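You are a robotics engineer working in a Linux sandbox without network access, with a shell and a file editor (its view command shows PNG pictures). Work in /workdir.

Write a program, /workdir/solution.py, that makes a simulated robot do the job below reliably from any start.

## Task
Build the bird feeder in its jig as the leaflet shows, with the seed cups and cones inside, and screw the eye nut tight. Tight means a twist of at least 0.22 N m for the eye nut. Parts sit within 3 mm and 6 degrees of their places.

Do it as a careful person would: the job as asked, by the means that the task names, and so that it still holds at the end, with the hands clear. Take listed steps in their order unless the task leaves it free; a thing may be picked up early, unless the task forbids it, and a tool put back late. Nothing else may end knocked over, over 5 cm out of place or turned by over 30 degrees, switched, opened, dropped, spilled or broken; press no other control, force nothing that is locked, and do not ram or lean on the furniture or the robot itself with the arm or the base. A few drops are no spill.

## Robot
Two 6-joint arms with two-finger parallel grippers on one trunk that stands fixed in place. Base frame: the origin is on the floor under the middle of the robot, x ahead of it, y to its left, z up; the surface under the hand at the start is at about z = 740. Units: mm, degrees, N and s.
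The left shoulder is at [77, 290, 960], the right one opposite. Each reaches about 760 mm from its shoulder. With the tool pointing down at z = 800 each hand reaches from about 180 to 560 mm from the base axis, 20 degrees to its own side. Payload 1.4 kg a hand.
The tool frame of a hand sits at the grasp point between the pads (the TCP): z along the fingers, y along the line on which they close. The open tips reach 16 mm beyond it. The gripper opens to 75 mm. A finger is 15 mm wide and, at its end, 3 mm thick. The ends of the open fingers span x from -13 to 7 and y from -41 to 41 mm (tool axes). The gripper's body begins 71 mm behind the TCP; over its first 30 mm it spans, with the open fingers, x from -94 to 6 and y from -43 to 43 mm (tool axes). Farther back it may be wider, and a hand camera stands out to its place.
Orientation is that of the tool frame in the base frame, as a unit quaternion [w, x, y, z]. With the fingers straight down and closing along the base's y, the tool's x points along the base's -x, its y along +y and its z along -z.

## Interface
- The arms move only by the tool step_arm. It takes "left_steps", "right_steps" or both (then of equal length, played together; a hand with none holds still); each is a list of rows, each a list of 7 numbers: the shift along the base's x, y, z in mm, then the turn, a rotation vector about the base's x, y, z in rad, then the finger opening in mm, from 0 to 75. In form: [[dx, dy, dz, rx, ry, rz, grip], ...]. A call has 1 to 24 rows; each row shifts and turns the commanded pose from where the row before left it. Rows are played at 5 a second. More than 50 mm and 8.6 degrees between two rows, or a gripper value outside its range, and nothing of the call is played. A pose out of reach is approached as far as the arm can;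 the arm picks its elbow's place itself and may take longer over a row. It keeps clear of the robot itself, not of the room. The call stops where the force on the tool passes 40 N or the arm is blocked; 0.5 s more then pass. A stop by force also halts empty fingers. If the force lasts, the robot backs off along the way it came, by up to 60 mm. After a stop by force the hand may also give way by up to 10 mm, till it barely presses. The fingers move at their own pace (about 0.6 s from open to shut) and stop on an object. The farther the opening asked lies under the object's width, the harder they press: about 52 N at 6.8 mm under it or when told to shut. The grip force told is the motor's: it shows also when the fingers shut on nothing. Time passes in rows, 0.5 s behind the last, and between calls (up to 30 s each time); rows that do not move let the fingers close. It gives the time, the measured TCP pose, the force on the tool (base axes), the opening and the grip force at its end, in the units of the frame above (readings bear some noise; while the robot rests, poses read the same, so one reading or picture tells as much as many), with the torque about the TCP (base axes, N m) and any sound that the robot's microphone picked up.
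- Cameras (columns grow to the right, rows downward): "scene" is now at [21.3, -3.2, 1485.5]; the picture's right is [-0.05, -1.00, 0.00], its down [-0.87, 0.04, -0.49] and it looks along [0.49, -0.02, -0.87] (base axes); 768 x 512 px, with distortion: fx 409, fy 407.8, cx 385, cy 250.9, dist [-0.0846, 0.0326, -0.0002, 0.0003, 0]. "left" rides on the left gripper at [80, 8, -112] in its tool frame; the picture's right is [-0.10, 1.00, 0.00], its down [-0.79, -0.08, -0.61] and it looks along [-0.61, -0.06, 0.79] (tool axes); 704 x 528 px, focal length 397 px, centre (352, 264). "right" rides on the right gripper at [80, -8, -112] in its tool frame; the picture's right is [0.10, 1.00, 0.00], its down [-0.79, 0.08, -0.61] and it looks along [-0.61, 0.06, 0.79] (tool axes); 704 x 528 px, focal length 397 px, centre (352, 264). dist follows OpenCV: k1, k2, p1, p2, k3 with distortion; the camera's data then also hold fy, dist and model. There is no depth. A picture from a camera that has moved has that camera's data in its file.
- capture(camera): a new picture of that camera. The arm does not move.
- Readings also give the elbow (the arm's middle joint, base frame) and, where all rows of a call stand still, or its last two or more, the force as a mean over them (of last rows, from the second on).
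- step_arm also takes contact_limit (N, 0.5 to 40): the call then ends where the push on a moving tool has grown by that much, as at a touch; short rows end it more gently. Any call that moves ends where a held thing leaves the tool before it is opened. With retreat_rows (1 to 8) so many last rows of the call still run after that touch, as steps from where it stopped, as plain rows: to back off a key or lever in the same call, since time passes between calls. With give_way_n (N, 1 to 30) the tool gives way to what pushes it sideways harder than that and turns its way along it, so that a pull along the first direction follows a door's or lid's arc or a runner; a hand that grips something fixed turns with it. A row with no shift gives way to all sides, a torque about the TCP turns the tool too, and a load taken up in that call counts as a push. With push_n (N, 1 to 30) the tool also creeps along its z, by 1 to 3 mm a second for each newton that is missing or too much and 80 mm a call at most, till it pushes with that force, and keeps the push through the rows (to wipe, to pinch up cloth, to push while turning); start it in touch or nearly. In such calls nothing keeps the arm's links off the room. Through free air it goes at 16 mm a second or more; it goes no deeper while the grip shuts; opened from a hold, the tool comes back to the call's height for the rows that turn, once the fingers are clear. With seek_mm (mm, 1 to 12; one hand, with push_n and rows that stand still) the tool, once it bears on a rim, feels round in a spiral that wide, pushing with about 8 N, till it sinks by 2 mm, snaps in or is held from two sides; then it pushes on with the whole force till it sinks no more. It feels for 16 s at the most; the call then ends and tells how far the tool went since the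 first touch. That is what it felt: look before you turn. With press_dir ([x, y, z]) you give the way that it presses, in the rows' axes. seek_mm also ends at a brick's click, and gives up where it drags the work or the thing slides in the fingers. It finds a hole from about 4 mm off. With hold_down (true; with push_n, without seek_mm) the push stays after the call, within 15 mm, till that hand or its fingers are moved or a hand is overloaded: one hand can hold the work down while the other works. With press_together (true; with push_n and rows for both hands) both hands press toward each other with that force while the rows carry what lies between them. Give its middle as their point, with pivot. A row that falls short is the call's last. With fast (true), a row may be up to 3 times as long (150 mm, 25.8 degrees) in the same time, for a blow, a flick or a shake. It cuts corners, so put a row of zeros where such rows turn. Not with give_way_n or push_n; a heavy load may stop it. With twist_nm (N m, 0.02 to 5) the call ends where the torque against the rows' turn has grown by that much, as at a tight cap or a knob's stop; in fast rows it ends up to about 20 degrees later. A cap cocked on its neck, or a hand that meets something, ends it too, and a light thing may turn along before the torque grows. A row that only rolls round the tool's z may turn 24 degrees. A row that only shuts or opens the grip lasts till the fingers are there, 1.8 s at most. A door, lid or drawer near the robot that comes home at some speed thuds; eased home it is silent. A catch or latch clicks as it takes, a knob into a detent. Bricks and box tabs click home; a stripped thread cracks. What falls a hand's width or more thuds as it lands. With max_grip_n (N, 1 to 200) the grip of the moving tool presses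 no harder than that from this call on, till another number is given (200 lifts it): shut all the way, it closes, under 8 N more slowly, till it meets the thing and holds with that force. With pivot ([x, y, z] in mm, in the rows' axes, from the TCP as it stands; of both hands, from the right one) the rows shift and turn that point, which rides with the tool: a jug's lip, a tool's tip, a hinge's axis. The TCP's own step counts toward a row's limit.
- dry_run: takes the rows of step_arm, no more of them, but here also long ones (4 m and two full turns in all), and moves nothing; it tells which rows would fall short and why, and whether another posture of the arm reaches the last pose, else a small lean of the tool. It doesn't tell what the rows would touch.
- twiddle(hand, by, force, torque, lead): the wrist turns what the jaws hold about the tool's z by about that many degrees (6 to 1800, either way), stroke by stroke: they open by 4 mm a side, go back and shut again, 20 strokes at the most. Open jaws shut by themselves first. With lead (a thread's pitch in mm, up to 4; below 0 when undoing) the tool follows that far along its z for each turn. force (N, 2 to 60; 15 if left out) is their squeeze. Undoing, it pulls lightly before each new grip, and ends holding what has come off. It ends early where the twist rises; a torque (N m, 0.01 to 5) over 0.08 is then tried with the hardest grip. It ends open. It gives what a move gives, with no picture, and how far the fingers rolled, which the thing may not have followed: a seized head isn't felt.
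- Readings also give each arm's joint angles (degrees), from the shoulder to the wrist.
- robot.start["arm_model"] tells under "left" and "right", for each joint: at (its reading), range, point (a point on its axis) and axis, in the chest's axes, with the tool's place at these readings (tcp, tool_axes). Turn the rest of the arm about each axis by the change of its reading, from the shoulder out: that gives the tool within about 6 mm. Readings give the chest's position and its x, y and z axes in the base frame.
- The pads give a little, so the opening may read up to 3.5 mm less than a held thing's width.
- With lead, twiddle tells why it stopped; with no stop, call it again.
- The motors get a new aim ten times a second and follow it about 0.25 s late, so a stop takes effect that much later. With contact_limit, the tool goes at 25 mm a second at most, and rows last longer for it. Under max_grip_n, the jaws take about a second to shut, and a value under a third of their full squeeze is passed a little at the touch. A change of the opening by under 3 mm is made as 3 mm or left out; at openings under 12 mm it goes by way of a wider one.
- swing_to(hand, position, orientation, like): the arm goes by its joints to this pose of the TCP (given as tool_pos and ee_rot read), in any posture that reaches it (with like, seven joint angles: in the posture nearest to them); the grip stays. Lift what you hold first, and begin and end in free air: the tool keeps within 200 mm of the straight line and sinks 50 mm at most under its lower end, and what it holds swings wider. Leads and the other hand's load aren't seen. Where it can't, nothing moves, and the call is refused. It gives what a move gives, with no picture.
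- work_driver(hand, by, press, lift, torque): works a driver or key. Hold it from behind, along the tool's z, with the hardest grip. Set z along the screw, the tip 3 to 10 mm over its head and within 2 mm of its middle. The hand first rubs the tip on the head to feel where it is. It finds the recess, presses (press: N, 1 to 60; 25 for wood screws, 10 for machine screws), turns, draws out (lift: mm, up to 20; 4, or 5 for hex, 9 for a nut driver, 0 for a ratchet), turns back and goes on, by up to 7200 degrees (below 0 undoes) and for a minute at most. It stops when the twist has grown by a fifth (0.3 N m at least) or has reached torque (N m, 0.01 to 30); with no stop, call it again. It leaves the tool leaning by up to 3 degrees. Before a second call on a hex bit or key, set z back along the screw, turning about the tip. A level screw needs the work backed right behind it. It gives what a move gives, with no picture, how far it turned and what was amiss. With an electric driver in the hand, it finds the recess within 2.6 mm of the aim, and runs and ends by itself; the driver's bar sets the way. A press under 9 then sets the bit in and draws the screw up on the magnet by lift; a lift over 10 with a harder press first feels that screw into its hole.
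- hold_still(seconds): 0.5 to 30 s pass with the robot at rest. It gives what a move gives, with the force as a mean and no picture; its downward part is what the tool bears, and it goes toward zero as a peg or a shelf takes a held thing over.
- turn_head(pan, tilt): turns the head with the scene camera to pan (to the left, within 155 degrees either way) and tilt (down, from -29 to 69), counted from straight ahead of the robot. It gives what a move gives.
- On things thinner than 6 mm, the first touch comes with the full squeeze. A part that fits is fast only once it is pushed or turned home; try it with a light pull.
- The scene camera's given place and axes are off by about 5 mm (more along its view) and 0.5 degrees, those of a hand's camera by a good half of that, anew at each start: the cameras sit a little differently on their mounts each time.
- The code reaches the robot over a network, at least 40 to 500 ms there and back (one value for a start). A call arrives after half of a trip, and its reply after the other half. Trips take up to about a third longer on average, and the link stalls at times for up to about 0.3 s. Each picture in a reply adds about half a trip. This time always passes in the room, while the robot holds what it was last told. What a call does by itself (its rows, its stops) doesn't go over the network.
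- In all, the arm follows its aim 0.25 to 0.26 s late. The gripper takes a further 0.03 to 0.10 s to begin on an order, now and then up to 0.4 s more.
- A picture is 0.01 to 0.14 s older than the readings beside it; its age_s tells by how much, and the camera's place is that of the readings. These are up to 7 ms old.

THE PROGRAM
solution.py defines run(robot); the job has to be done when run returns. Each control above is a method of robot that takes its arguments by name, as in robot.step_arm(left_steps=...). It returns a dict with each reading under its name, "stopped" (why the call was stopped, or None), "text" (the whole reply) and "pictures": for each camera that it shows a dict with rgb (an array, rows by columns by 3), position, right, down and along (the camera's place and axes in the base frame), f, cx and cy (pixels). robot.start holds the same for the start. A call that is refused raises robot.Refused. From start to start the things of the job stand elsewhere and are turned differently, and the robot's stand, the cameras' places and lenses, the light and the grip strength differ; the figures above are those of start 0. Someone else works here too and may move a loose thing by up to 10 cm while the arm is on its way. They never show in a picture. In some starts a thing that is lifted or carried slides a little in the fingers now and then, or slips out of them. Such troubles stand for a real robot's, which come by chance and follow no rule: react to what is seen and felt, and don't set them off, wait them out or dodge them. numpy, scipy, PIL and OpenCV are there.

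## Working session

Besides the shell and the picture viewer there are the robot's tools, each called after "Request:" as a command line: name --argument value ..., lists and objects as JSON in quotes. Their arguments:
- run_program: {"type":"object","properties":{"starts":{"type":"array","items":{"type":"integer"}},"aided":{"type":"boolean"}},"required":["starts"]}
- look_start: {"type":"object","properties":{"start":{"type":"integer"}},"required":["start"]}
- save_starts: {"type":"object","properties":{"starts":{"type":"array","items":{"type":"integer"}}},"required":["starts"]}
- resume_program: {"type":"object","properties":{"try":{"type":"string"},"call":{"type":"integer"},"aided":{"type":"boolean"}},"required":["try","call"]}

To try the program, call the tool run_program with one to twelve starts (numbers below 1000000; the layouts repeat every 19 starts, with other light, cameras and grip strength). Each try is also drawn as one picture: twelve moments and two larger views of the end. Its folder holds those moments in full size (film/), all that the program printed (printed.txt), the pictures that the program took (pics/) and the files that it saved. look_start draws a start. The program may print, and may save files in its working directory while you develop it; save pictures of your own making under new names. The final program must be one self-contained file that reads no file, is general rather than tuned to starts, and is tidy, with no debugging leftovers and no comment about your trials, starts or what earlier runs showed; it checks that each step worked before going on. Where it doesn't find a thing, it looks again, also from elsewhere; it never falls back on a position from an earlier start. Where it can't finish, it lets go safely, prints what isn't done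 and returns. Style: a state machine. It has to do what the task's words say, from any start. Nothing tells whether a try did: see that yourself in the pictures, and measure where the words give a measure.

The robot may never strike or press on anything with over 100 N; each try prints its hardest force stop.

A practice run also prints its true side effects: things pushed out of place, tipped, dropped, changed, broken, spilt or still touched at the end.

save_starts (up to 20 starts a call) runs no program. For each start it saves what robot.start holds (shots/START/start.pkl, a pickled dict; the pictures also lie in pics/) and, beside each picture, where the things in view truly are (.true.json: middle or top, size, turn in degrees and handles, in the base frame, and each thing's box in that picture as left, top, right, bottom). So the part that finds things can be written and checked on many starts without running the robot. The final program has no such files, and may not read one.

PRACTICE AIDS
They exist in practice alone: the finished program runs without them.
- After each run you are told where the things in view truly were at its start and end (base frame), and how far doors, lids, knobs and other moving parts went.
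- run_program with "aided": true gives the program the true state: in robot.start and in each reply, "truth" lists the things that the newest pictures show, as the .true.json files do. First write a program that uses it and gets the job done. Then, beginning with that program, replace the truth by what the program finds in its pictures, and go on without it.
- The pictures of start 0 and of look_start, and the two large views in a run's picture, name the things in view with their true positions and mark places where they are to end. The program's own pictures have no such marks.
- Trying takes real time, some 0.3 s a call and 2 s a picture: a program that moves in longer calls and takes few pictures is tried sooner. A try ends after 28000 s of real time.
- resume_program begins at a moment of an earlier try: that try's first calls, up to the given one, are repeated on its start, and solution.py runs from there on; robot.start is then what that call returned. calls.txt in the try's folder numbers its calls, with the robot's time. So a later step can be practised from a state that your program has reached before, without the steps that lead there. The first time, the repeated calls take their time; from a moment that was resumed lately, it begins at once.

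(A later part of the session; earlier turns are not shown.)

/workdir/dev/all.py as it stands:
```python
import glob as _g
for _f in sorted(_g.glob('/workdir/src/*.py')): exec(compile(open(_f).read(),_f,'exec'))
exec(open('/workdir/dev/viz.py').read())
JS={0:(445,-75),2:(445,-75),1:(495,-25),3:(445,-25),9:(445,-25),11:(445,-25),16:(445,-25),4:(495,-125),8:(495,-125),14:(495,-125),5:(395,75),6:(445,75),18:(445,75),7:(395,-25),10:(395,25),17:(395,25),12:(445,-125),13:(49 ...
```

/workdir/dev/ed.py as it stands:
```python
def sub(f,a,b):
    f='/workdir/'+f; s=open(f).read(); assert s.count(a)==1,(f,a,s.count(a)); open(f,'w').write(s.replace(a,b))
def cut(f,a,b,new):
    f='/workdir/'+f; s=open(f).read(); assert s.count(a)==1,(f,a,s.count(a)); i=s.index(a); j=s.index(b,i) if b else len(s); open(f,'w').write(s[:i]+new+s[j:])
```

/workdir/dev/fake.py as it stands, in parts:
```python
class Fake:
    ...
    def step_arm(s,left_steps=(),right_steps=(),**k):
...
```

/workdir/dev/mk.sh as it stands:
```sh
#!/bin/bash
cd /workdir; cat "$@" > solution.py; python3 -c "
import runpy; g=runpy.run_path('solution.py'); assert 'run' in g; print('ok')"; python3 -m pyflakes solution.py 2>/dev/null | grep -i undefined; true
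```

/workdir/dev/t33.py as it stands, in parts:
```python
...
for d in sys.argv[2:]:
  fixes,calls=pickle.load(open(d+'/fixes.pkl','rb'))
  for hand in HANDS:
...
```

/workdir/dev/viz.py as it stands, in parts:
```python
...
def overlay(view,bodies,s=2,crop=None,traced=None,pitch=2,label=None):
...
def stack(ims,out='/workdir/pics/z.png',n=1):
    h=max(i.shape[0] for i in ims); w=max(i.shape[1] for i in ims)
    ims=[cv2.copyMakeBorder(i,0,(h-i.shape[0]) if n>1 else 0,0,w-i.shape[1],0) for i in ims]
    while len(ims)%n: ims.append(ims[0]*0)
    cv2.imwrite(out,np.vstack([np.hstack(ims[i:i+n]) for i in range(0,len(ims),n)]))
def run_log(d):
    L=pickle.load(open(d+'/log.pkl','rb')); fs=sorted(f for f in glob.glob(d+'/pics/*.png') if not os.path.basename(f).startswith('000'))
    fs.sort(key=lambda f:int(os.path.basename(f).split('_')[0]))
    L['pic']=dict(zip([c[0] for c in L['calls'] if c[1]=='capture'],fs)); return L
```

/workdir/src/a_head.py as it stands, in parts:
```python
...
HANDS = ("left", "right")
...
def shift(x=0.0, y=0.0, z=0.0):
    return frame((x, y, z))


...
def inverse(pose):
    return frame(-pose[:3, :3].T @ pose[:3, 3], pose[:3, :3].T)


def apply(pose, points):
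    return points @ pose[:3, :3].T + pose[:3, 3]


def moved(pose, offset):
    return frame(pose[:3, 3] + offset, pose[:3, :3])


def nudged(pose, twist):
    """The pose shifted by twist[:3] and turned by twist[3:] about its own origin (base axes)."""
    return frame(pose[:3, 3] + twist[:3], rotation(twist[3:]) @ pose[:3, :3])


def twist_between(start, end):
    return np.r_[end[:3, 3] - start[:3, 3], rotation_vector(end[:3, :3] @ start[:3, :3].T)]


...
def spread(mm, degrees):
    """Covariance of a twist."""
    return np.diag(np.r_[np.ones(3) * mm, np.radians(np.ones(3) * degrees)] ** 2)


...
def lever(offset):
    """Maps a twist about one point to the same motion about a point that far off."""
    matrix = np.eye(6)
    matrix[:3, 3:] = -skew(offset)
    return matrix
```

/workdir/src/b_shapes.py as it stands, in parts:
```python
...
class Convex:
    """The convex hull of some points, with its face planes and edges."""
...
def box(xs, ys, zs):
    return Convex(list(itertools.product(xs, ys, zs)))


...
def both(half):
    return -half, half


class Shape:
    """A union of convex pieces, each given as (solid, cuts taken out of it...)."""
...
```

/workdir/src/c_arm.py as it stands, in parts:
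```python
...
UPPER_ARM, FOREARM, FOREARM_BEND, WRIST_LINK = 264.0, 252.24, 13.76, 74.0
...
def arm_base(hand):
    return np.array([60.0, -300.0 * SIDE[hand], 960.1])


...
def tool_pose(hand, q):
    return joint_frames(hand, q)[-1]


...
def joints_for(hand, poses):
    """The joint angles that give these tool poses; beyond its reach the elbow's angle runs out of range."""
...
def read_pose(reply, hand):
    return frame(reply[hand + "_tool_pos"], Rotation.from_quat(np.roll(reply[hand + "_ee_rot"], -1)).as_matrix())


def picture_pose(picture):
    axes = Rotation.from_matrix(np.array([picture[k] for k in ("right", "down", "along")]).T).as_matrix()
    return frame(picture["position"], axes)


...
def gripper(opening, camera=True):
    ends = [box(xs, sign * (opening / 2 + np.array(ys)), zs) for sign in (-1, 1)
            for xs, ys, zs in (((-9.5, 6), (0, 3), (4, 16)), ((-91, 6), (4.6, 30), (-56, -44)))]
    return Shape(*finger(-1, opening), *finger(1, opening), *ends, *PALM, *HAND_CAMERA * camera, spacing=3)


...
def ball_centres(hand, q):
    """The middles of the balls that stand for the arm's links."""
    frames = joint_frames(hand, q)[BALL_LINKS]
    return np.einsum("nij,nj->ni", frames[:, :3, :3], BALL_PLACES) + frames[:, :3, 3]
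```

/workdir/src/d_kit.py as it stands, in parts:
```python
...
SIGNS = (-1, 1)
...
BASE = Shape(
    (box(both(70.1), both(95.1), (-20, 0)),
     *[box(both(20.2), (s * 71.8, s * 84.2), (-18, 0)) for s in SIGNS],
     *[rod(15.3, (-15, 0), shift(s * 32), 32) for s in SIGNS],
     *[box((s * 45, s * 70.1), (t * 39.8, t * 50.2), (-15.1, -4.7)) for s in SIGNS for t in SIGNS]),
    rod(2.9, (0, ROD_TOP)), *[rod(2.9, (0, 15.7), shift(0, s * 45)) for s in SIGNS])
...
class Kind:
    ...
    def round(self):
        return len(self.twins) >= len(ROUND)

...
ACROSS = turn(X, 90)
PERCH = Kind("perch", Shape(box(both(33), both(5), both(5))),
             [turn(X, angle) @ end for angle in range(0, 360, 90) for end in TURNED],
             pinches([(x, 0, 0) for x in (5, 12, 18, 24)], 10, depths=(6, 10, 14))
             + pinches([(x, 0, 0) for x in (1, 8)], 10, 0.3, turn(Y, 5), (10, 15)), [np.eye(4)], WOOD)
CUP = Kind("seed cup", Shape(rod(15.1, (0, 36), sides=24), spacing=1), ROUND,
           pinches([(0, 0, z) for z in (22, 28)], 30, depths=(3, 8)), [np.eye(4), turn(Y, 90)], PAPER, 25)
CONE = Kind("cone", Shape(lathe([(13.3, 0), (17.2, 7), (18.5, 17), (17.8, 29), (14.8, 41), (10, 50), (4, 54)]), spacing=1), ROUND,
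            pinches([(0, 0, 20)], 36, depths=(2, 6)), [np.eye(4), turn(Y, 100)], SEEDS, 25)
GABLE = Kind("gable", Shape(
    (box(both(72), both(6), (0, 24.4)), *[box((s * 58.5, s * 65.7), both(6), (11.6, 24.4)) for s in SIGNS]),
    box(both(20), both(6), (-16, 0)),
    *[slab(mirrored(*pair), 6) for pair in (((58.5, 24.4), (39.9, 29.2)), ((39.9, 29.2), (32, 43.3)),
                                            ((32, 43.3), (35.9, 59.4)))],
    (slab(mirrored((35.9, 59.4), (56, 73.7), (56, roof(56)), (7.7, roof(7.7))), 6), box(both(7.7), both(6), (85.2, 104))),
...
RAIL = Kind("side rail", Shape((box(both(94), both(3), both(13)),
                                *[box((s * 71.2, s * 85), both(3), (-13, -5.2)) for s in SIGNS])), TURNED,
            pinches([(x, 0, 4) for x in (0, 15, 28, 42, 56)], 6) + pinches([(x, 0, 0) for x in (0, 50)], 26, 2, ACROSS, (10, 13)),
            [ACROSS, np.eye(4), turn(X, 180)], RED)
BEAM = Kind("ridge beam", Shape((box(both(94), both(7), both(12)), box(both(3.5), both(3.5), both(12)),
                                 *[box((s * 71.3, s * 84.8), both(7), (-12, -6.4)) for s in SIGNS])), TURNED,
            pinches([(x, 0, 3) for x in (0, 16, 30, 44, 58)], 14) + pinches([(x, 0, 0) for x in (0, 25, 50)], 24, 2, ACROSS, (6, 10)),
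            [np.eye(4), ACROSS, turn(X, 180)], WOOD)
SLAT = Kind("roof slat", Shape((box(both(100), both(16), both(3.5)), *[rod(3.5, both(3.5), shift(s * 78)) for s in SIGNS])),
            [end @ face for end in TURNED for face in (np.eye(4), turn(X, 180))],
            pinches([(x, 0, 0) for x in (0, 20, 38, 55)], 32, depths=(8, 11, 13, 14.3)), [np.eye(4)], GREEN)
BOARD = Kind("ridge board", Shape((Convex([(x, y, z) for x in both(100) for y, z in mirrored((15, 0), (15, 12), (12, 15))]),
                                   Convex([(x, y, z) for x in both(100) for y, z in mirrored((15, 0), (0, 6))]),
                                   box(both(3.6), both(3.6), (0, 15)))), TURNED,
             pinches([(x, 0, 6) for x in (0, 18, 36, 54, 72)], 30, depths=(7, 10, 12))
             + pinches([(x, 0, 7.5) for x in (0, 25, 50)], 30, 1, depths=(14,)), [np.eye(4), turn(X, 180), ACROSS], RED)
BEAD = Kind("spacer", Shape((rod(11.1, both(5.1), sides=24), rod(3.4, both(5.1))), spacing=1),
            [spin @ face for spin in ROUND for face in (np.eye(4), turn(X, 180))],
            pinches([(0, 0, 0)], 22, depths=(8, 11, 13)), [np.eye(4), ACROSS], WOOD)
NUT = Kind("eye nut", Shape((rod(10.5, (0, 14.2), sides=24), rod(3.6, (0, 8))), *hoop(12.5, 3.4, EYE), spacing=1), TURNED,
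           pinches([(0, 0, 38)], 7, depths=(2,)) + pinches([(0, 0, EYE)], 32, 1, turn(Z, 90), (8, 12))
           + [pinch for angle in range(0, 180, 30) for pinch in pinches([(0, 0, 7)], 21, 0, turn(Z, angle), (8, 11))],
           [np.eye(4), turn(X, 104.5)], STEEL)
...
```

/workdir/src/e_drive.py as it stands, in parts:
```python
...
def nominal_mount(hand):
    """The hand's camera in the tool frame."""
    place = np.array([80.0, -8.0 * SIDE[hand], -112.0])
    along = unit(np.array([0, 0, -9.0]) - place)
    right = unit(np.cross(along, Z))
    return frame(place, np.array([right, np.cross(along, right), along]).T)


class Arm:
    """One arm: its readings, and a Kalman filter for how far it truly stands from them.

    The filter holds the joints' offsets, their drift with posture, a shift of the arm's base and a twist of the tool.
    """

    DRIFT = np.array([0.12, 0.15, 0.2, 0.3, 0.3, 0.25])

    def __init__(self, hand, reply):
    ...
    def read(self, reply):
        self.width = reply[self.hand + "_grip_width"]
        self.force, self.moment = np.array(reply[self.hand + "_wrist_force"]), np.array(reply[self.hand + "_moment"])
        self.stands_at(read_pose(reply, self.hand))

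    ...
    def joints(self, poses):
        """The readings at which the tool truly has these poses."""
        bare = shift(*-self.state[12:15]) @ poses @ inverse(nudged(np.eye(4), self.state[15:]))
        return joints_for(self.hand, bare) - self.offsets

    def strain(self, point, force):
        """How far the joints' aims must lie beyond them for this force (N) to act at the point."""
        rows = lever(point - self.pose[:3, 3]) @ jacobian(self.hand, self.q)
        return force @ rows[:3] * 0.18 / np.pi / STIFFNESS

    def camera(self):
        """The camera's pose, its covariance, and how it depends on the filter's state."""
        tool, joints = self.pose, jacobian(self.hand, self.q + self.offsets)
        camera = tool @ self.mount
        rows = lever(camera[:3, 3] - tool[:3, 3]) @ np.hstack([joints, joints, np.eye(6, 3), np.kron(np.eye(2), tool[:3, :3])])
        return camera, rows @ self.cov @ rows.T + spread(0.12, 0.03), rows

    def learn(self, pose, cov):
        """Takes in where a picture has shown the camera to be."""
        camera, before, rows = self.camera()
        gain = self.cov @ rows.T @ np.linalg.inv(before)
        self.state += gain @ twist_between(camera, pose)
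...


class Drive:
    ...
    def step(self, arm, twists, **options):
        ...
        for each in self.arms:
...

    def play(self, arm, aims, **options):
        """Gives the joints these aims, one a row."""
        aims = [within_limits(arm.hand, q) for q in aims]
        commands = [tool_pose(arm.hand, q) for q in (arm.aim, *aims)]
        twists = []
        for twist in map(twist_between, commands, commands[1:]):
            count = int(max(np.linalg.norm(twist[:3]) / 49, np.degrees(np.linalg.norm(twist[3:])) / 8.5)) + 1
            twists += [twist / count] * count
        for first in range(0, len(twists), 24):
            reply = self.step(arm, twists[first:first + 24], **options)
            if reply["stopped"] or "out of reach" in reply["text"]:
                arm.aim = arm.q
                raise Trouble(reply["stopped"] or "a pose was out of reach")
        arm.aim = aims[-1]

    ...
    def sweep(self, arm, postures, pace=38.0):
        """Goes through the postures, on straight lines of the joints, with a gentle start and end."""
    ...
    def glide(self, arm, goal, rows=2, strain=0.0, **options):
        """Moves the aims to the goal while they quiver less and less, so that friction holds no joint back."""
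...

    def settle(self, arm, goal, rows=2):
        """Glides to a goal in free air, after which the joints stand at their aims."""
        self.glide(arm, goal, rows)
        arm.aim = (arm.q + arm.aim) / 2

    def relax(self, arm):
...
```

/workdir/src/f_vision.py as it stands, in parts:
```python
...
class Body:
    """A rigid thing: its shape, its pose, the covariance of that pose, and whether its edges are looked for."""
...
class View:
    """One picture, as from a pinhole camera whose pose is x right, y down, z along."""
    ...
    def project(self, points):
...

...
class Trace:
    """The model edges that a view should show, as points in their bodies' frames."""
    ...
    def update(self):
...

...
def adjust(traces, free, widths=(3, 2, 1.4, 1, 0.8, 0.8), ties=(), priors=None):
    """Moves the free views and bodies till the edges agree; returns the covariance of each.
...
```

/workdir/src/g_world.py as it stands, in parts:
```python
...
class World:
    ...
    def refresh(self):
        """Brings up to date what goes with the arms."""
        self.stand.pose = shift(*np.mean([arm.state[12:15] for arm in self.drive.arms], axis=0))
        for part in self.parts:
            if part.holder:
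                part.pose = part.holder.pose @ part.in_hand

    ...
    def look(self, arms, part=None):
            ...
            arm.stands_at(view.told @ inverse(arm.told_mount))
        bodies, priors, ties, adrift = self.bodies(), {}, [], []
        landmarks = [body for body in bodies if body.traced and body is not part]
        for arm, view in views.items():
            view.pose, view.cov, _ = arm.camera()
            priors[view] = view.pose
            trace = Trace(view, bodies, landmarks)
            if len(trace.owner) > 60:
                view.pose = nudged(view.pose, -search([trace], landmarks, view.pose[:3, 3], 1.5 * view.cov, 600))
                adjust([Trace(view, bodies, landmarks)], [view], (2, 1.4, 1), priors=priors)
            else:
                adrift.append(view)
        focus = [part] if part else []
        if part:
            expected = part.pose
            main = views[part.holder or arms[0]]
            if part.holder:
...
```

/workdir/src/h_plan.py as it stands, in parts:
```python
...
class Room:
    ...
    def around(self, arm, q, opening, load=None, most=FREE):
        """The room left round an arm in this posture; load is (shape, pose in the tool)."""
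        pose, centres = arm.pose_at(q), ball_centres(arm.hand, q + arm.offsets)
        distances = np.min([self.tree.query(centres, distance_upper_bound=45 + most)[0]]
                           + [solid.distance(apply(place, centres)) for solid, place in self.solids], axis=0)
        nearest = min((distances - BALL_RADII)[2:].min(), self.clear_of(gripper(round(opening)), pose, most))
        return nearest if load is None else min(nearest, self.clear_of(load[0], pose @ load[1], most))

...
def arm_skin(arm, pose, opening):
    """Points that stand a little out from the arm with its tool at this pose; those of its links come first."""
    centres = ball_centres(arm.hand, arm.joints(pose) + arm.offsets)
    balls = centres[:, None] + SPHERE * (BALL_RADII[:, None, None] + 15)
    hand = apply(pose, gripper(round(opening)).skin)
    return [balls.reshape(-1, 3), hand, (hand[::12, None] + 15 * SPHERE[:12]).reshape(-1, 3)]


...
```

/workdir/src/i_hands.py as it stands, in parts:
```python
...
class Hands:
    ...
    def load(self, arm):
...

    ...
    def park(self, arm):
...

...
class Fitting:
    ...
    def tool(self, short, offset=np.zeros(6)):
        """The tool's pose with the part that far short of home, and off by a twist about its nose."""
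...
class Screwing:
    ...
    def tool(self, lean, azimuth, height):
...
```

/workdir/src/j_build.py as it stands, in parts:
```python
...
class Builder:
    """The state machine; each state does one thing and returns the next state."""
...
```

```bash
cd /workdir; cat > dev/t37.py <<'EOF'
exec(open('/workdir/dev/all.py').read())
L=pickle.load(open(sys.argv[1]+'/log.pkl','rb')); E=L['exp']; k=int(sys.argv[2]); rep=sys.argv[3]; hand=HANDS[k]
C=[c for c in L['calls'] if 'left_steps' in c[2] and 'right_steps' in c[2]]
assert len(C)==len(E)
st=[(e,c) for e,c in zip(E,C) if e['tag']=='stair'+rep]
print(st[0][1][2]); print(st[0][1][3]['text'])
for e,c in st:
    print('%.2f'%c[3]['time_s'],(e['aim'][k]-e['q'][k]).round(2),(twist_between(tool_pose(hand,e['aim'][k]),tool_pose(hand,e['q'][k]))*[1,1,1,57,57,57]).round(1),e['F'][k],c[3][hand+'_joint angles'])
EOF
python3 dev/t37.py runs/023_start102 0 0;  python3 dev/t37.py runs/023_start102 1 1 | tail -24
```

```text
{'left_steps': [[1.33631735516542, 0.4907324790486882, 1.2628864360077614, -0.00018408277296077846, -0.006687154907268296, -0.0026695600492667856, 20.0]], 'right_steps': [[1.338423033594836, -0.9983623931274792, 1.3093702298767766, -0.004448995207341079, -0.007502780598093457, 0.0027308836159977055, 20.0]]}
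time_s: 16.9
left_tool_pos: [536.7, 477.3, 840.6]
left_ee_rot: [0.106, -0.445, 0.886, 0.079]
left_wrist_force: [-3.1, -1.3, -0.2]
left_moment: [-0.03, -0.02, -0.04]
left_grip_width: 20.1
left_grasp_force: 0.2
left_joint angles: [-19.6, 58.9, 0.0, 47.4, 62.6, 100.5, 32.7]
left_elbow: [292.1, 383.0, 1095.9]
right_tool_pos: [322.4, -428.3, 849.0]
right_ee_rot: [0.359, -0.024, 0.928, 0.101]
right_wrist_force: [1.0, -0.6, -0.1]
right_moment: [0.03, -0.02, 0.06]
right_grip_width: 20.1
right_grasp_force: 0.1
right_joint angles: [-41.5, -0.4, 0.0, 143.2, 10.7, 53.8, -35.6]
right_elbow: [73.8, -312.0, 1224.1]
left joints allow a turn about the tool's z of: [150.0, -80.0]
right joints allow a turn about the tool's z of: [160.0, -80.0]
chest position: [-0.0, 0.0, 960.0]
chest axes: [[1.0, 0.0, 0.0], [0.0, 1.0, 0.0], [0.0, 0.0, 1.0]]
head pan, tilt: [-6.5, 65.1]
16.90 [ 0.01 -0.5   1.41 -0.77  0.32  0.25] [ 2.   0.   2.  -0.2 -0.2 -0.3] [-3.1 -1.3 -0.2] [-19.6, 58.9, 0.0, 47.4, 62.6, 100.5, 32.7]
17.70 [ 0.02 -0.23  0.32 -0.68  0.19  0.1 ] [-1.7 -1.  -0.6 -0.4  0.5 -0.1] [-0.7 -0.2 -0.7] [-19.7, 58.8, 0.0, 48.0, 62.5, 100.4, 32.6]
18.50 [ 0.   -0.28 -0.03 -0.67 -0.09 -0.04] [-3.5 -1.  -2.6 -0.3  0.9  0.1] [4.2 1.  0. ] [-19.7, 58.5, 0.0, 48.6, 62.1, 100.4, 32.6]
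19.60 [-0.07 -0.4   0.93 -0.62 -0.19 -0.18] [0.8 0.  0.8 0.1 0.1 0.1] [-2.2 -0.8 -0.1] [-19.7, 58.7, 0.0, 47.3, 62.0, 100.4, 32.6]
20.40 [ 0.01 -0.48  0.77 -0.87 -0.34 -0.39] [-1.3  0.4 -0.7  0.1  0.6  0.5] [-2.2  0.  -0.8] [-19.8, 58.7, 0.0, 47.5, 61.9, 100.4, 32.6]
21.30 [ 0.04 -0.4   0.11 -0.52 -0.28 -0.5 ] [-2.5  0.1 -3.1 -0.1  0.7  0.6] [3.1 1.5 0.5] [-19.9, 58.6, 0.0, 47.8, 61.7, 100.2, 32.6]
22.20 [-0.05 -0.74  1.28 -0.81 -0.46 -0.69] [ 0.8  0.8 -0.6  0.2  0.2  0.7] [-3.1 -1.1 -0.4] [-19.9, 58.7, 0.0, 46.7, 61.5, 100.1, 32.6]
23.10 [-0.07 -0.63  0.39 -0.86 -0.52 -0.42] [-3.  -0.4 -3.8  0.   1.1  0.4] [ 2.2  0.2 -0.3] [-19.9, 58.5, 0.0, 47.6, 61.3, 100.0, 32.1]
24.00 [ 0.01 -0.32  0.01 -0.66 -0.49 -0.49] [-3.4  0.1 -3.   0.   1.   0.6] [4.4 1.6 0.2] [-20.0, 58.1, 0.0, 47.8, 61.0, 99.8, 32.1]
24.80 [-0.05 -0.68  1.4  -1.11 -0.4  -0.41] [0.1 0.6 0.4 0.2 0.4 0.4] [-2.2 -1.1 -0.6] [-20.0, 58.2, 0.0, 46.6, 61.0, 99.6, 31.7]
25.80 [-0.07 -0.65  0.68 -1.02 -0.52 -0.43] [-2.5 -0.2 -2.8  0.1  1.   0.5] [ 2.1  1.9 -0.6] [-20.0, 58.1, 0.0, 47.2, 60.8, 99.5, 31.6]
26.60 [-0.08 -0.71  1.06 -1.13 -0.42 -0.71] [-1.2 -0.4 -1.6 -0.   0.7  0.7] [-2.  -0.7 -0.8] [-20.1, 58.2, 0.0, 46.5, 60.8, 99.3, 31.6]
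27.40 [-0.01 -0.33 -0.1  -0.42 -0.29 -0.39] [-2.7 -0.4 -3.5 -0.1  0.8  0.4] [4.2 1.6 0.2] [-20.1, 58.0, 0.0, 47.5, 60.6, 99.2, 31.6]
28.30 [ 0.07 -0.06 -0.43 -0.07  0.01 -0.21] [-2.2 -0.3 -2.6 -0.2  0.5  0.3] [ 2.6  0.1 -0.6] [-20.1, 57.8, 0.0, 48.0, 60.3, 99.2, 31.6]
29.10 [ 0.08 -0.07  0.17  0.06  0.14 -0.04] [ 0.8  0.6  0.2 -0.1 -0.2  0.1] [-2.7 -0.8 -1. ] [-20.1, 57.9, 0.0, 47.5, 60.4, 99.3, 31.6]
30.00 [ 0.    0.21 -0.33  0.42  0.2   0.01] [ 0.9 -0.2  0.4 -0.1 -0.3 -0. ] [1.3 1.3 0.6] [-20.0, 57.9, 0.0, 47.9, 60.3, 99.3, 31.7]
30.80 [0.1  0.03 0.01 0.3  0.43 0.24] [ 1.3  0.3  0.4 -0.2 -0.4 -0.2] [0.8 1.  0.5] [-20.0, 57.9, 0.0, 48.1, 60.3, 99.3, 31.7]
31.60 [0.03 0.1  0.2  0.4  0.24 0.45] [ 2.5  0.8  1.9  0.1 -0.6 -0.4] [-2.3 -0.5  0. ] [-19.9, 57.9, 0.0, 48.0, 60.5, 99.7, 31.7]
32.50 [0.03 0.01 0.4  0.3  0.21 0.56] [ 2.7  0.9  2.1  0.1 -0.6 -0.6] [-3.7 -1.6 -0.8] [-19.8, 58.1, 0.0, 47.9, 60.7, 99.9, 31.7]
33.30 [ 0.15 -0.01  0.44  0.31  0.31  0.68] [ 2.5  1.8  2.1  0.1 -0.6 -0.6] [ 0.1 -1.   0.7] [-19.9, 58.4, 0.0, 47.6, 61.2, 99.9, 31.7]
34.10 [ 0.12  0.07 -0.01  0.38  0.44  0.87] [ 1.1  0.7  0.6 -0.1 -0.3 -0.8] [1.2 0.3 0.4] [-19.8, 58.3, 0.0, 48.4, 61.1, 100.0, 31.8]
35.00 [ 0.11  0.22 -0.13  0.67  0.43  0.49] [ 2.4  0.8  1.4 -0.1 -0.7 -0.4] [1.4 0.6 0.6] [-19.8, 58.3, 0.0, 48.5, 61.1, 100.1, 32.2]
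35.80 [0.16 0.1  0.11 0.46 0.54 0.63] [ 2.2  1.   1.4 -0.2 -0.7 -0.6] [0.5 0.5 0.6] [-19.8, 58.3, 0.0, 48.7, 61.3, 100.2, 32.3]
36.60 [ 0.19  0.4  -0.53  0.83  0.64  0.81] [ 1.4  0.8  1.1 -0.3 -0.7 -0.7] [1.  1.  1.4] [-19.7, 58.3, 0.0, 49.1, 61.4, 100.3, 32.3]
202.60 [ 0.36 -0.01  0.07  0.03  0.32  0.7 ] [ 0.1 -1.4  0.2  0.2 -0.3  0.3] [-1.3  0.6  0.2] [-28.8, 10.1, 0.0, 124.5, 43.4, 79.3, -5.7]
203.50 [ 0.37 -0.01 -0.14 -0.15  0.16  0.56] [-2.  -0.7 -0.4  0.2  0.1  0.2] [ 1.  -0.5  0.1] [-29.0, 10.0, 0.0, 124.6, 43.4, 79.2, -5.8]
204.30 [ 0.28 -0.2   0.1  -0.33 -0.06  0.31] [-1.6 -0.9 -0.4  0.1  0.4  0. ] [-1.5  0.5 -0.1] [-29.0, 10.1, 0.0, 124.3, 43.3, 79.2, -5.8]
205.10 [ 0.4  -0.15 -0.03 -0.22 -0.09  0.15] [-2.1 -1.3 -0.6  0.1  0.4 -0.3] [ 1.6 -1.  -0.9] [-29.1, 9.9, 0.0, 124.2, 43.1, 79.2, -5.8]
206.00 [ 0.09 -0.23 -0.11 -0.17 -0.31 -0.09] [-2.2 -0.2 -1.3 -0.   0.6 -0.2] [ 1.3 -1.2 -0.5] [-28.9, 9.9, 0.0, 124.2, 42.9, 79.1, -5.8]
206.80 [ 0.17 -0.33  0.02 -0.28 -0.38 -0.16] [-2.2 -0.7 -1.3 -0.   0.7 -0.4] [-0.7  0.5 -0.9] [-29.0, 10.0, 0.0, 123.9, 42.8, 79.1, -5.8]
207.60 [ 0.08 -0.48 -0.02 -0.27 -0.49 -0.27] [-2.6 -0.3 -2.1 -0.   0.9 -0.4] [ 0.4 -0.6 -1.4] [-28.9, 9.9, 0.0, 124.0, 42.5, 79.1, -5.8]
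208.50 [ 0.22 -0.49  0.05 -0.25 -0.26 -0.45] [-2.  -0.5 -1.8  0.2  0.8 -0.7] [ 0.9 -1.  -1.3] [-29.1, 9.9, 0.0, 123.8, 42.2, 78.6, -5.9]
209.30 [ 0.09 -0.47 -0.01 -0.26 -0.33 -0.63] [-2.2  0.2 -1.9  0.2  0.9 -0.7] [ 0.   0.3 -0.6] [-29.0, 9.8, 0.0, 123.6, 42.2, 78.5, -5.9]
210.20 [ 0.03 -0.36 -0.09 -0.25 -0.45 -0.41] [-2.5  0.1 -1.9  0.   0.9 -0.5] [ 1.3 -0.3 -0.8] [-28.9, 9.6, 0.0, 123.6, 42.0, 78.5, -6.2]
211.10 [ 0.12  0.07 -0.21 -0.12 -0.59 -0.53] [-2.4 -0.8 -0.6 -0.3  0.6 -0.7] [ 2.1 -0.3 -0.4] [-29.1, 9.2, 0.0, 123.6, 41.6, 78.5, -6.3]
211.90 [ 0.1  -0.05 -0.28 -0.08 -0.43 -0.61] [-2.5 -0.  -1.3 -0.1  0.6 -0.7] [ 2.  -0.2 -0.8] [-29.2, 9.1, 0.0, 123.6, 41.4, 78.1, -6.3]
212.70 [ 0.02  0.09 -0.33  0.24 -0.27 -0.44] [-1.1 -0.  -0.9 -0.1  0.2 -0.5] [ 2.3 -1.1 -0.1] [-29.1, 9.1, 0.0, 123.8, 41.3, 78.0, -6.4]
213.60 [ 0.09  0.15 -0.22  0.45 -0.09 -0.25] [ 0.5 -0.8 -0.3 -0.2 -0.3 -0.3] [-1.6  0.4 -0.5] [-29.1, 9.2, 0.0, 123.7, 41.3, 78.1, -6.4]
214.40 [-0.03  0.12 -0.13  0.71  0.03 -0.23] [ 2.2 -0.8 -0.1 -0.3 -0.6 -0.2] [-0.8  0.6 -0.6] [-28.9, 9.2, 0.0, 123.7, 41.3, 78.1, -6.3]
215.40 [-0.11 -0.06 -0.05  0.73  0.17 -0.02] [ 2.8 -0.4 -0.6 -0.1 -0.6  0.1] [-1.6  0.4 -0.1] [-28.8, 9.5, 0.0, 123.8, 41.4, 78.2, -6.3]
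216.20 [0.09 0.01 0.02 0.7  0.4  0.22] [ 3.  -1.  -0.  -0.  -0.9  0.2] [-0.1  0.6  1. ] [-28.9, 9.5, 0.0, 123.8, 41.6, 78.2, -6.3]
217.10 [ 0.2   0.23 -0.2   0.78  0.46  0.27] [ 2.3 -1.   0.1 -0.  -1.   0.1] [-0.8 -0.1  0.3] [-29.0, 9.5, 0.0, 124.1, 41.8, 78.2, -6.3]
217.90 [ 0.12  0.21 -0.17  0.68  0.59  0.5 ] [ 2.3 -0.4  0.2  0.1 -1.   0.4] [ 0.2 -0.8  0.7] [-28.9, 9.5, 0.0, 124.2, 42.0, 78.2, -6.3]
218.80 [ 0.34  0.23 -0.24  0.74  0.79  0.74] [ 2.  -0.9  0.1  0.2 -1.1  0.4] [0.1 0.  0.3] [-29.0, 9.6, 0.0, 124.3, 42.3, 78.4, -6.3]
219.80 [ 0.18  0.25 -0.22  0.69  0.43  0.68] [ 1.8 -1.   0.  -0.1 -0.9  0.5] [ 0.6 -0.1  1.3] [-28.8, 9.7, 0.0, 124.4, 42.5, 78.7, -6.1]
220.60 [ 0.25  0.06 -0.19  0.6   0.66  0.94] [ 1.4 -0.7 -0.5  0.2 -0.9  0.7] [ 1.9 -0.5  0.3] [-28.8, 9.8, 0.0, 124.6, 42.7, 78.8, -6.1]
221.40 [ 0.12  0.08 -0.01  0.52  0.35  0.75] [ 2.  -1.2  0.  -0.1 -0.8  0.6] [-0.3 -1.  -0.6] [-28.7, 9.9, 0.0, 124.6, 42.8, 79.2, -5.9]
222.30 [ 0.21  0.07 -0.08  0.6   0.63  0.66] [ 2.2 -0.7 -0.2  0.2 -0.9  0.5] [0.3 1.  1.5] [-28.7, 10.1, 0.0, 124.6, 43.1, 79.2, -5.6]
```

```bash
cd /workdir; cat > dev/t38.py <<'EOF'
exec(open('/workdir/dev/all.py').read())
SETS=[]
for d in sys.argv[1:]:
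    L=pickle.load(open(d+'/log.pkl','rb')); E=L['exp']
    C=[c for c in L['calls'] if 'left_steps' in c[2] and 'right_steps' in c[2]]
    for k,hand in enumerate(HANDS):
        for rep in '01':
            st=[(e,c) for e,c in zip(E,C) if e['tag'][-1]==rep and e['tag'][:2] in ('st','in','sl','bi')]
            P=np.array([tool_pose(hand,e['aim'][k]) for e,c in st]); quat=Rotation.from_matrix(P[:,:3,:3]).as_quat(); quat*=np.sign(quat[:,1:2])
            ja=np.array([np.delete(c[3][hand+'_joint angles'],2) for e,c in st]); aim=np.array([e['aim'][k] for e,c in st])
            r=ja-aim; r-=r.mean(0)
            SETS.append(dict(u=np.c_[P[:,:3,3],quat*1000,Rotation.from_matrix(P[:,:3,:3]).as_euler('xyz',degrees=True),aim,[c[3]['time_s'] for e,c in st]],r=r,tags=[e['tag'] for e,c in st]))
names='x y z qx qy qz qw ex ey ez a1 a2 a3 a4 a5 a6 t'.split()
for i,n in enumerate(names):
    gs=np.geomspace(.2,12,900)
    pw=np.mean([abs(np.exp(2j*np.pi*s['u'][:,i][None]/gs[:,None])@s['r'][:,2])**2/(s['r'][:,2]**2).sum() for s in SETS],0)
    print(n,'%.2f at %.3f'%(pw.max(),gs[pw.argmax()]),'mean %.2f'%pw.mean())
EOF
python3 dev/t38.py runs/023_*
```

```text
x 1.95 at 1.457 mean 0.99
y 1.90 at 0.509 mean 1.04
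z 2.26 at 1.424 mean 1.08
qx 2.12 at 1.012 mean 1.01
qy 1.73 at 0.206 mean 1.07
qz 1.83 at 0.355 mean 1.04
qw 2.02 at 0.229 mean 0.91
ex 1.68 at 0.330 mean 1.12
ey 2.16 at 4.675 mean 1.27
ez 1.73 at 4.346 mean 1.04
a1 1.73 at 0.570 mean 0.79
a2 1.49 at 0.279 mean 0.79
a3 1.56 at 2.756 mean 0.96
a4 1.71 at 0.200 mean 0.98
a5 1.22 at 0.245 mean 0.76
a6 1.40 at 3.019 mean 0.89
t 2.28 at 0.924 mean 0.93
```

```bash
cd /workdir; cat > dev/x13.py <<'EOF'
def main(robot):
    b = Builder(robot); d = b.drive; arms = d.arms
    for a in arms: b.hands.park(a)
    for a in arms:
        pose = tool_pose(a.hand, np.array([-20, 58, 48, 60, 95, 30.]))
        d.sweep(a, [a.joints(moved(pose, (950 - pose[2, 3]) * Z)), a.joints(pose)]); d.settle(a, pose)
    def test(tag, rows, alt=False, **k):
        out = []
        for i in range(14):
            rs = [[*(float(v) * (-1 if alt and i % 2 else 1) for v in r), 75.0] for r in rows]
            r = robot.step_arm(left_steps=rs, right_steps=rs, **k); out.append([r['left_joint angles'][3], r['right_joint angles'][3], *r['left_tool_pos']])
        out = np.array(out); print(tag, 'L', out[:, 0], 'R sd %.2f' % out[:, 1].std(), 'pos sd', out[:, 2:].std(0))
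    O = [0] * 6
    test('zero   ', [O]); test('zero5  ', [O] * 5); test('tiny   ', [[1e-3, 0, 0, 0, 0, 0]]); test('0.03   ', [[.03, 0, 0, 0, 0, 0]], True); test('0.1    ', [[.1, 0, 0, 0, 0, 0]], True)
    test('0.3    ', [[.3, 0, 0, 0, 0, 0]], True); test('1      ', [[1, 0, 0, 0, 0, 0]], True); test('there+b', [[1, 0, 0, 0, 0, 0], [-1, 0, 0, 0, 0, 0]]); test('there+b0', [[1, 0, 0, 0, 0, 0], [-1, 0, 0, 0, 0, 0], O, O, O, O])
    test('z3+b   ', [[0, 0, 3, 0, 0, 0], [0, 0, -3, 0, 0, 0]]); test('z3+b+t ', [[0, 0, 3, 0, 0, 0], [0, 0, -3, 0, 0, 0], [0, 0, .01, 0, 0, 0], [0, 0, -.01, 0, 0, 0]])
    test('rot    ', [[0, 0, 0, 0, 0, .005], [0, 0, 0, 0, 0, -.005]]); test('contact', [[1, 0, 0, 0, 0, 0], [-1, 0, 0, 0, 0, 0]], contact_limit=30); test('fast   ', [[1, 0, 0, 0, 0, 0], [-1, 0, 0, 0, 0, 0]], fast=True)
    test('pivot  ', [[1, 0, 0, 0, 0, 0], [-1, 0, 0, 0, 0, 0]], pivot=[0, 0, 0]); test('twist  ', [[0, 0, 0, 0, 0, .005], [0, 0, 0, 0, 0, -.005]], twist_nm=3)
EOF
dev/mk.sh src/*.py dev/hook.py dev/x13.py
```

```text
ok
```

Request:
run_program --starts '[102]'

```text
start 102: the program ran to its end; ended at 264 s after 230 calls; force stops 0; side effects: none; picture: runs/024_start102/film.png
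truly, at the start (base frame, mm): feeder gable middle [435.0, -175.0, 811.0], turned 0.0 degrees; feeder gable middle [435.0, -225.0, 811.0], turned 0.0 degrees; side rail middle [435.0, -280.0, 771.0], turned 0.0 degrees; side rail middle [435.0, -330.0, 771.0], turned 0.0 degrees; ridge beam middle [415.0, -430.0, 760.0], turned -28.0 degrees; roof slat middle [435.0, 117.0, 759.0], turned 0.0 degrees; roof slat middle [435.0, 177.0, 759.0], turned 0.0 degrees; roof slat middle [435.0, 237.0, 759.0], turned 0.0 degrees; roof slat middle [435.0, 297.0, 759.0], turned 0.0 degrees; ridge board middle [332.0, 449.0, 748.0], turned -178.0 degrees; perch middle [267.0, 117.0, 761.0], turned -90.0 degrees; perch middle [267.0, 159.0, 761.0], turned -90.0 degrees; perch middle [267.0, 201.0, 761.0], turned -90.0 degrees; perch middle [267.0, 243.0, 761.0], turned -90.0 degrees; seed cup middle [189.0, 348.0, 760.0], turned 17.0 degrees; seeded cone middle [207.0, -416.0, 775.0], turned 2.0 degrees
truly, at the end (base frame, mm): feeder gable middle [435.0, -175.0, 811.0], turned 0.0 degrees; feeder gable middle [435.0, -225.0, 811.0], turned 0.0 degrees; side rail middle [435.0, -280.0, 771.0], turned 0.0 degrees; side rail middle [435.0, -330.0, 771.0], turned 0.0 degrees; ridge beam middle [415.0, -430.0, 760.0], turned -28.0 degrees; roof slat middle [435.0, 117.0, 759.0], turned 0.0 degrees; roof slat middle [435.0, 177.0, 759.0], turned 0.0 degrees; roof slat middle [435.0, 237.0, 759.0], turned 0.0 degrees; roof slat middle [435.0, 297.0, 759.0], turned 0.0 degrees; ridge board middle [332.0, 449.0, 748.0], turned -178.0 degrees; perch middle [267.0, 117.0, 761.0], turned -90.0 degrees; perch middle [267.0, 159.0, 761.0], turned -90.0 degrees; perch middle [267.0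, 201.0, 761.0], turned -90.0 degrees; perch middle [267.0, 243.0, 761.0], turned -90.0 degrees; seed cup middle [189.0, 348.0, 760.0], turned 17.0 degrees; seeded cone middle [207.0, -416.0, 775.0], turned 2.0 degrees
zero    L [47.4 47.4 47.4 47.4 47.4 47.4 47.4 47.4 47.4 47.4 47.4 47.4 47.4 47.4] R sd 0.05 pos sd [0.05 0.05 0.05]
zero5   L [47.4 47.4 47.4 47.3 47.3 47.3 47.3 47.3 47.3 47.3 47.3 47.3 47.3 47.3] R sd 0.05 pos sd [0.05 0.03 0.15]
tiny    L [47.3 47.3 47.3 47.3 47.3 47.3 47.3 47.3 47.3 47.3 47.3 47.3 47.3 47.3] R sd 0.00 pos sd [0.   0.   0.05]
0.03    L [47.3 47.3 47.3 47.3 47.3 47.3 47.3 47.3 47.3 47.3 47.3 47.3 47.3 47.3] R sd 0.00 pos sd [0.   0.05 0.05]
0.1     L [47.3 47.3 47.3 47.6 47.6 47.5 47.4 47.4 47.4 47.1 47.1 47.1 47.1 47.1] R sd 0.23 pos sd [0.65 0.34 0.65]
0.3     L [47.1 47.1 47.1 47.5 47.5 47.5 47.5 47.5 47.5 47.2 47.2 47.2 47.2 47.2] R sd 0.12 pos sd [0.6  0.47 0.62]
1       L [46.6 47.1 47.1 47.1 47.1 47.9 47.4 47.5 47.3 47.2 46.8 46.9 46.8 47.1] R sd 0.17 pos sd [1.12 0.6  1.14]
there+b L [47.3 47.3 47.6 47.3 47.7 47.1 46.8 47.1 47.7 47.6 47.6 47.3 47.1 47.2] R sd 0.19 pos sd [1.04 0.47 0.96]
there+b0 L [47.3 47.3 47.7 47.6 48.  47.9 47.3 47.3 47.2 47.6 47.7 47.1 47.7 47.5] R sd 0.15 pos sd [0.97 0.44 0.98]
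z3+b    L [47.1 47.3 47.2 47.5 47.7 47.7 48.1 47.7 47.4 47.2 46.9 47.6 47.3 46.9] R sd 0.28 pos sd [1.19 0.42 1.16]
z3+b+t  L [47.1 47.3 47.3 47.1 47.3 47.2 47.5 47.8 47.7 48.1 47.6 47.6 47.7 47.6] R sd 0.19 pos sd [1.07 0.42 0.89]
rot     L [47.5 47.7 48.  48.  47.7 47.7 47.7 47.7 47.7 47.7 47.8 47.8 47.8 47.8] R sd 0.13 pos sd [0.41 0.28 0.43]
contact L [47.3 47.3 47.4 47.4 47.4 47.4 48.1 47.4 47.4 47.5 47.7 47.4 48.  47.9] R sd 0.22 pos sd [1.02 0.41 0.89]
fast    L [47.8 47.7 47.7 47.3 47.6 47.3 47.4 47.3 47.6 47.3 47.2 47.2 47.5 47.5] R sd 0.15 pos sd [0.67 0.37 0.7 ]
pivot   L [47.4 47.4 47.5 47.5 47.6 47.3 47.5 47.5 47.2 47.3 47.2 47.4 47.3 47.2] R sd 0.24 pos sd [0.43 0.38 0.31]
twist   L [47.2 47.2 47.6 47.6 47.9 47.8 47.8 47.8 47.8 47.8 47.8 47.7 47.7 47.7] R sd 0.12 pos sd [0.68 0.46 0.67]
wall 141 {'step_arm': 141} cpu 1 MB 112
```

```bash
cd /workdir; cp -r src bak/src_1600; cat > /tmp/e1.py <<'EOF'
exec(open('/workdir/dev/ed.py').read())
cut('src/e_drive.py','class Arm:','    def strain(self','''def sag(q):
    """Degrees by which the links give under their own weight, unseen by the motors."""
    upper, fore, wrist = np.moveaxis(np.radians(np.cumsum(q[..., 1:4], -1) - (0, FOREARM_BEND, 0)), -1, 0)
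    roll = np.radians(q[..., 4] - 90)
    outer = (0.95 + 0.5 * np.cos(roll)) * np.sin(wrist)
    inner = outer + 4.3 * np.sin(fore)
    torques = [0 * roll, inner + 6.5 * np.sin(upper), inner, outer, 0.5 * np.cos(wrist) * np.sin(roll), 0 * roll]
    return np.stack(torques, -1) * (0, 0.05, 0.07, 0.25, 0.67, 0)


class Arm:
    """One arm: its readings, and a Kalman filter for how far it truly stands from them.

    The filter holds the joints' offsets, their drift with posture and their play, and twists of the base and of the tool.
    """

    DRIFT = np.array([0.04, 0.04, 0.05, 0.08, 0.08, 0.08])
    PLAY = np.array([0.09, 0.06, 0.06, 0.08, 0.08, 0.07])
    BACKLASH = np.array([0.11, 0.06, 0.03, 0.03, 0.06, 0.04])
    WORK = shift(450, 0, 780)

    def __init__(self, hand, reply):
        self.hand, self.mount = hand, nominal_mount(hand)
        self.state = np.zeros(30)
        self.state[22] = np.radians(-0.8)
        self.cov = np.diag(np.r_[1, 1, 1.2, 2.2, 2.5, 2.2, self.DRIFT, self.PLAY, 9, 9, 4, np.radians([0.35, 0.6, 0.35]),
                                 1, 1, 1, np.radians([0.3] * 3)] ** 2)
        self.q = self.aim = joints_for(hand, read_pose(reply, hand))
        self.told_mount = inverse(read_pose(reply, hand)) @ picture_pose(reply["pictures"][hand])
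        self.grip, self.heading, self.aim_doubt = 75.0, np.zeros(6), 4.0
        self.read(reply)

    def read(self, reply):
        self.width = reply[self.hand + "_grip_width"]
        self.force, self.moment = np.array(reply[self.hand + "_wrist_force"]), np.array(reply[self.hand + "_moment"])
        self.stands_at(read_pose(reply, self.hand))

    def stands_at(self, reading):
        q = joints_for(self.hand, reading)
        travel = np.linalg.norm(q - self.q)
        self.forget(slice(6, 12), np.exp(-travel / 60), self.DRIFT)
        self.heading = (self.heading + (q - self.q) / 0.2).clip(-1, 1)
        self.aim_doubt = min(self.aim_doubt + (travel / 20) ** 2, 4)
        self.q = q

    def forget(self, group, kept, size):
        self.state[group] *= kept
        self.cov[group] *= kept
        self.cov[:, group] *= kept
        self.cov[group, group] += np.diag((1 - kept ** 2) * size ** 2)

    @property
    def offsets(self):
        return self.state[:18].reshape(3, 6).sum(0) - self.BACKLASH * self.heading

    @property
    def base(self):
        return nudged(self.WORK, self.state[18:24]) @ inverse(self.WORK)

    def pose_at(self, q):
        return self.base @ tool_pose(self.hand, q + self.offsets + sag(q)) @ nudged(np.eye(4), self.state[24:])

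    def balls_at(self, q):
        return apply(self.base, ball_centres(self.hand, q + self.offsets + sag(q)))

    @property
    def pose(self):
        return self.pose_at(self.q)

    def joints(self, poses):
        """The readings at which the tool truly has these poses."""
        q = joints_for(self.hand, inverse(self.base) @ poses @ inverse(nudged(np.eye(4), self.state[24:]))) - self.offsets
        return q - sag(q)

''')
sub('src/e_drive.py','''        rows = lever(camera[:3, 3] - tool[:3, 3]) @ np.hstack([joints, joints, np.eye(6, 3), np.kron(np.eye(2), tool[:3, :3])])
''','''        rows = lever(camera[:3, 3] - tool[:3, 3]) @ np.hstack(
            [joints, joints, joints, lever(tool[:3, 3] - self.WORK[:3, 3]), np.kron(np.eye(2), tool[:3, :3])])
''')
sub('src/e_drive.py','''        for first in range(0, len(twists), 24):
            reply = self.step(arm, twists[first:first + 24], **options)
            if reply["stopped"] or "out of reach" in reply["text"]:
                arm.aim = arm.q
''','''        arm.forget(slice(12, 18), 0.0, arm.PLAY)
        for first in range(0, len(twists), 24):
            reply = self.step(arm, twists[first:first + 24], **options)
            if reply["stopped"] or "out of reach" in reply["text"]:
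                arm.aim, arm.aim_doubt = arm.q, 4.0
''')
sub('src/e_drive.py','''        """Glides to a goal in free air, after which the joints stand at their aims."""
        self.glide(arm, goal, rows)
        arm.aim = (arm.q + arm.aim) / 2
''','''        """Glides to a goal in free air; where the joints then stand tells something of where their aims truly are."""
        self.glide(arm, goal, rows)
        gain = arm.aim_doubt / (arm.aim_doubt + 1)
        arm.aim, arm.aim_doubt = arm.aim + gain * (arm.q - arm.aim), gain + 0.02
''')
sub('src/g_world.py','''        self.stand.pose = shift(*np.mean([arm.state[12:15] for arm in self.drive.arms], axis=0))
''','''        self.stand.pose = shift(*np.mean([apply(arm.base, arm_base(arm.hand)) - arm_base(arm.hand) for arm in self.drive.arms], 0))
''')
sub('src/g_world.py','''view.pose[:3, 3], 1.5 * view.cov, 600))''','''view.pose[:3, 3], 1.5 * view.cov + spread(0.8, 0.15), 600))''')
sub('src/h_plan.py','''arm.pose_at(q), ball_centres(arm.hand, q + arm.offsets)''','''arm.pose_at(q), arm.balls_at(q)''')
sub('src/h_plan.py','''    centres = ball_centres(arm.hand, arm.joints(pose) + arm.offsets)
    balls = centres[:, None]''','''    balls = arm.balls_at(arm.joints(pose))[:, None]''')
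EOF
python3 /tmp/e1.py; cat > dev/t39.py <<'EOF'
exec(open('/workdir/dev/all.py').read())
def replay(d,hand,**kw):
    fixes,calls=pickle.load(open(d+'/fixes.pkl','rb')); fs={f['n']:f for f in fixes if f['hand']==hand}
    if not fs: return []
    a=Arm.__new__(Arm); a.hand=hand; a.mount=list(fs.values())[-1]['mount']; a.state=np.zeros(30); a.state[22]=np.radians(-.8); a.__dict__.update(kw)
    a.cov=np.diag(np.r_[1, 1, 1.2, 2.2, 2.5, 2.2, a.DRIFT, a.PLAY, 9, 9, 4, np.radians([0.35, 0.6, 0.35]),1, 1, 1, np.radians([0.3] * 3)] ** 2); a.q=calls[0][1][hand]; a.heading=np.zeros(6); a.aim_doubt=0
    cs={c[0]:c for c in calls}; out=[]; lastq=a.q; k=0
    for n in range(1,max(fs)+1):
        if n in cs:
            c=cs[n]
            if hand+'_steps' in c[3] and abs(np.array(c[3][hand+'_steps'])[:,:6]).max()>0: a.forget(slice(12,18),0.,a.PLAY)
            a.stands_at(tool_pose(hand,c[1][hand]))
        if n in fs:
            f=fs[n]; a.stands_at(tool_pose(hand,f['q'])); cam,cov,_=a.camera(); e=twist_between(cam,f['cam']); R=f['cov']; L=lever((f['cam']@inverse(a.mount))[:3,3]-f['cam'][:3,3])
            k+=1
            if np.sqrt(np.linalg.eigvalsh(R[:3,:3])[-1])<.7 and f['sup'][0]>.4: out.append(np.r_[L@e,L@twist_between(f['pred'],f['cam']),e@np.linalg.solve(cov+R,e),np.linalg.norm(a.q-lastq),k])
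            K=cov@np.linalg.inv(cov+R); a.learn(nudged(cam,K@e),cov-K@cov); lastq=a.q
    return out
def test(tag,**kw):
    R=np.array([r for d in sorted(glob.glob('/workdir/runs/022_*')) for h in HANDS for r in replay(d,h,**kw)]); s=np.r_[1,1,1,57,57,57]
    for name,m in (('near',(R[:,13]<8)&(R[:,14]>5)),('far',(R[:,13]>=8)&(R[:,14]>5)),('early',(R[:,14]<=5)&(R[:,14]>1))):
        print(tag,name,m.sum(),'new',np.sqrt((R[m,:6]**2).mean(0))*s,'old',(np.sqrt((R[m,6:12]**2).mean(0))*s)[:3],'chi med %.1f p95 %.0f'%(np.median(R[m,12]),np.percentile(R[m,12],95)))
test('base'); test('noback',BACKLASH=np.zeros(6)); test('drift2',DRIFT=2*Arm.DRIFT); test('play.6',PLAY=.6*Arm.PLAY)
EOF
OMP_NUM_THREADS=1 python3 dev/t39.py
```

```text
base near 267 new [0.46 0.5  0.47 0.08 0.12 0.09] old [0.71 0.87 0.89] chi med 6.1 p95 35
base far 339 new [0.76 0.69 0.57 0.12 0.15 0.13] old [1.17 1.34 1.27] chi med 6.2 p95 34
base early 45 new [1.09 1.1  0.77 0.18 0.14 0.1 ] old [2.02 2.06 1.95] chi med 2.5 p95 18
noback near 267 new [0.54 0.6  0.51 0.08 0.12 0.1 ] old [0.71 0.87 0.89] chi med 6.3 p95 36
noback far 339 new [0.84 0.95 0.65 0.13 0.16 0.15] old [1.17 1.34 1.27] chi med 8.1 p95 37
noback early 45 new [1.36 1.44 0.8  0.19 0.15 0.16] old [2.02 2.06 1.95] chi med 4.6 p95 22
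drift2 near 267 new [0.44 0.49 0.44 0.07 0.11 0.08] old [0.71 0.87 0.89] chi med 3.9 p95 27
drift2 far 339 new [0.77 0.69 0.57 0.12 0.15 0.13] old [1.17 1.34 1.27] chi med 3.9 p95 24
drift2 early 45 new [1.13 1.14 0.76 0.18 0.14 0.11] old [2.02 2.06 1.95] chi med 2.0 p95 17
play.6 near 267 new [0.44 0.5  0.46 0.08 0.12 0.09] old [0.71 0.87 0.89] chi med 7.4 p95 39
play.6 far 339 new [0.76 0.67 0.56 0.12 0.15 0.13] old [1.17 1.34 1.27] chi med 8.5 p95 39
play.6 early 45 new [1.04 1.07 0.81 0.18 0.14 0.11] old [2.02 2.06 1.95] chi med 3.1 p95 22
```

```bash
cd /workdir; cat > /tmp/e2.py <<'EOF'
exec(open('/workdir/dev/ed.py').read())
sub('src/e_drive.py','DRIFT = np.array([0.04, 0.04, 0.05, 0.08, 0.08, 0.08])','DRIFT = np.array([0.06, 0.06, 0.08, 0.13, 0.13, 0.13])')
sub('src/e_drive.py','PLAY = np.array([0.09, 0.06, 0.06, 0.08, 0.08, 0.07])','PLAY = np.array([0.08, 0.06, 0.06, 0.07, 0.07, 0.06])')
sub('src/d_kit.py','Shape(box(both(33), both(5), both(5))),','Shape(Convex([(s * x, y, z) for s in SIGNS for x, half in ((30, 5), (33, 3.3))\n                                    for y in both(half) for z in both(half)])),')
EOF
python3 /tmp/e2.py; cat > dev/t40.py <<'EOF'
exec(open('/workdir/dev/all.py').read())
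KINDS = {k.name: k for k in (PERCH, CUP, CONE, GABLE, RAIL, BEAM, SLAT, BOARD, BEAD, NUT)}
ims=[]
for d,n in (('77',29),('77',67),('77',61),('77',60),('79',None),('81',None)):
    L=run_log('runs/022_start'+d)
    k=[k for k in L['looks'] if n is None and any(f and name=='perch' for name,p,f in k['parts']) or any(v[0]==n for v in k['views'])][0 if n else 1]
    m,cam,pose=[v for v in k['views'] if n in (None,v[0])][0]
    v=View(load(L['pic'][m])); v.pose=pose
    b=[Body(KINDS[name].shape,p,spread(1,1)) for name,p,f in k['parts'] if f][0]
    bodies=[b,Body(BASE,k['kit'],traced=False)]+[Body(gripper(round(x[2]),False),x[1],traced=False) for x in k['arms'].values()]
    adjust([Trace(v,bodies,[b],1)],[b],(1.4,1,.8))
    c=v.project(b.pose[:3,3]).astype(int); crop=(max(c[0]-75,0),max(c[1]-50,0),c[0]+75,c[1]+50)
    ims.append(overlay(v,bodies,5,crop,[b],1.5))
stack(ims,n=2)
EOF
python3 dev/t40.py
```

```text
(no output)
```

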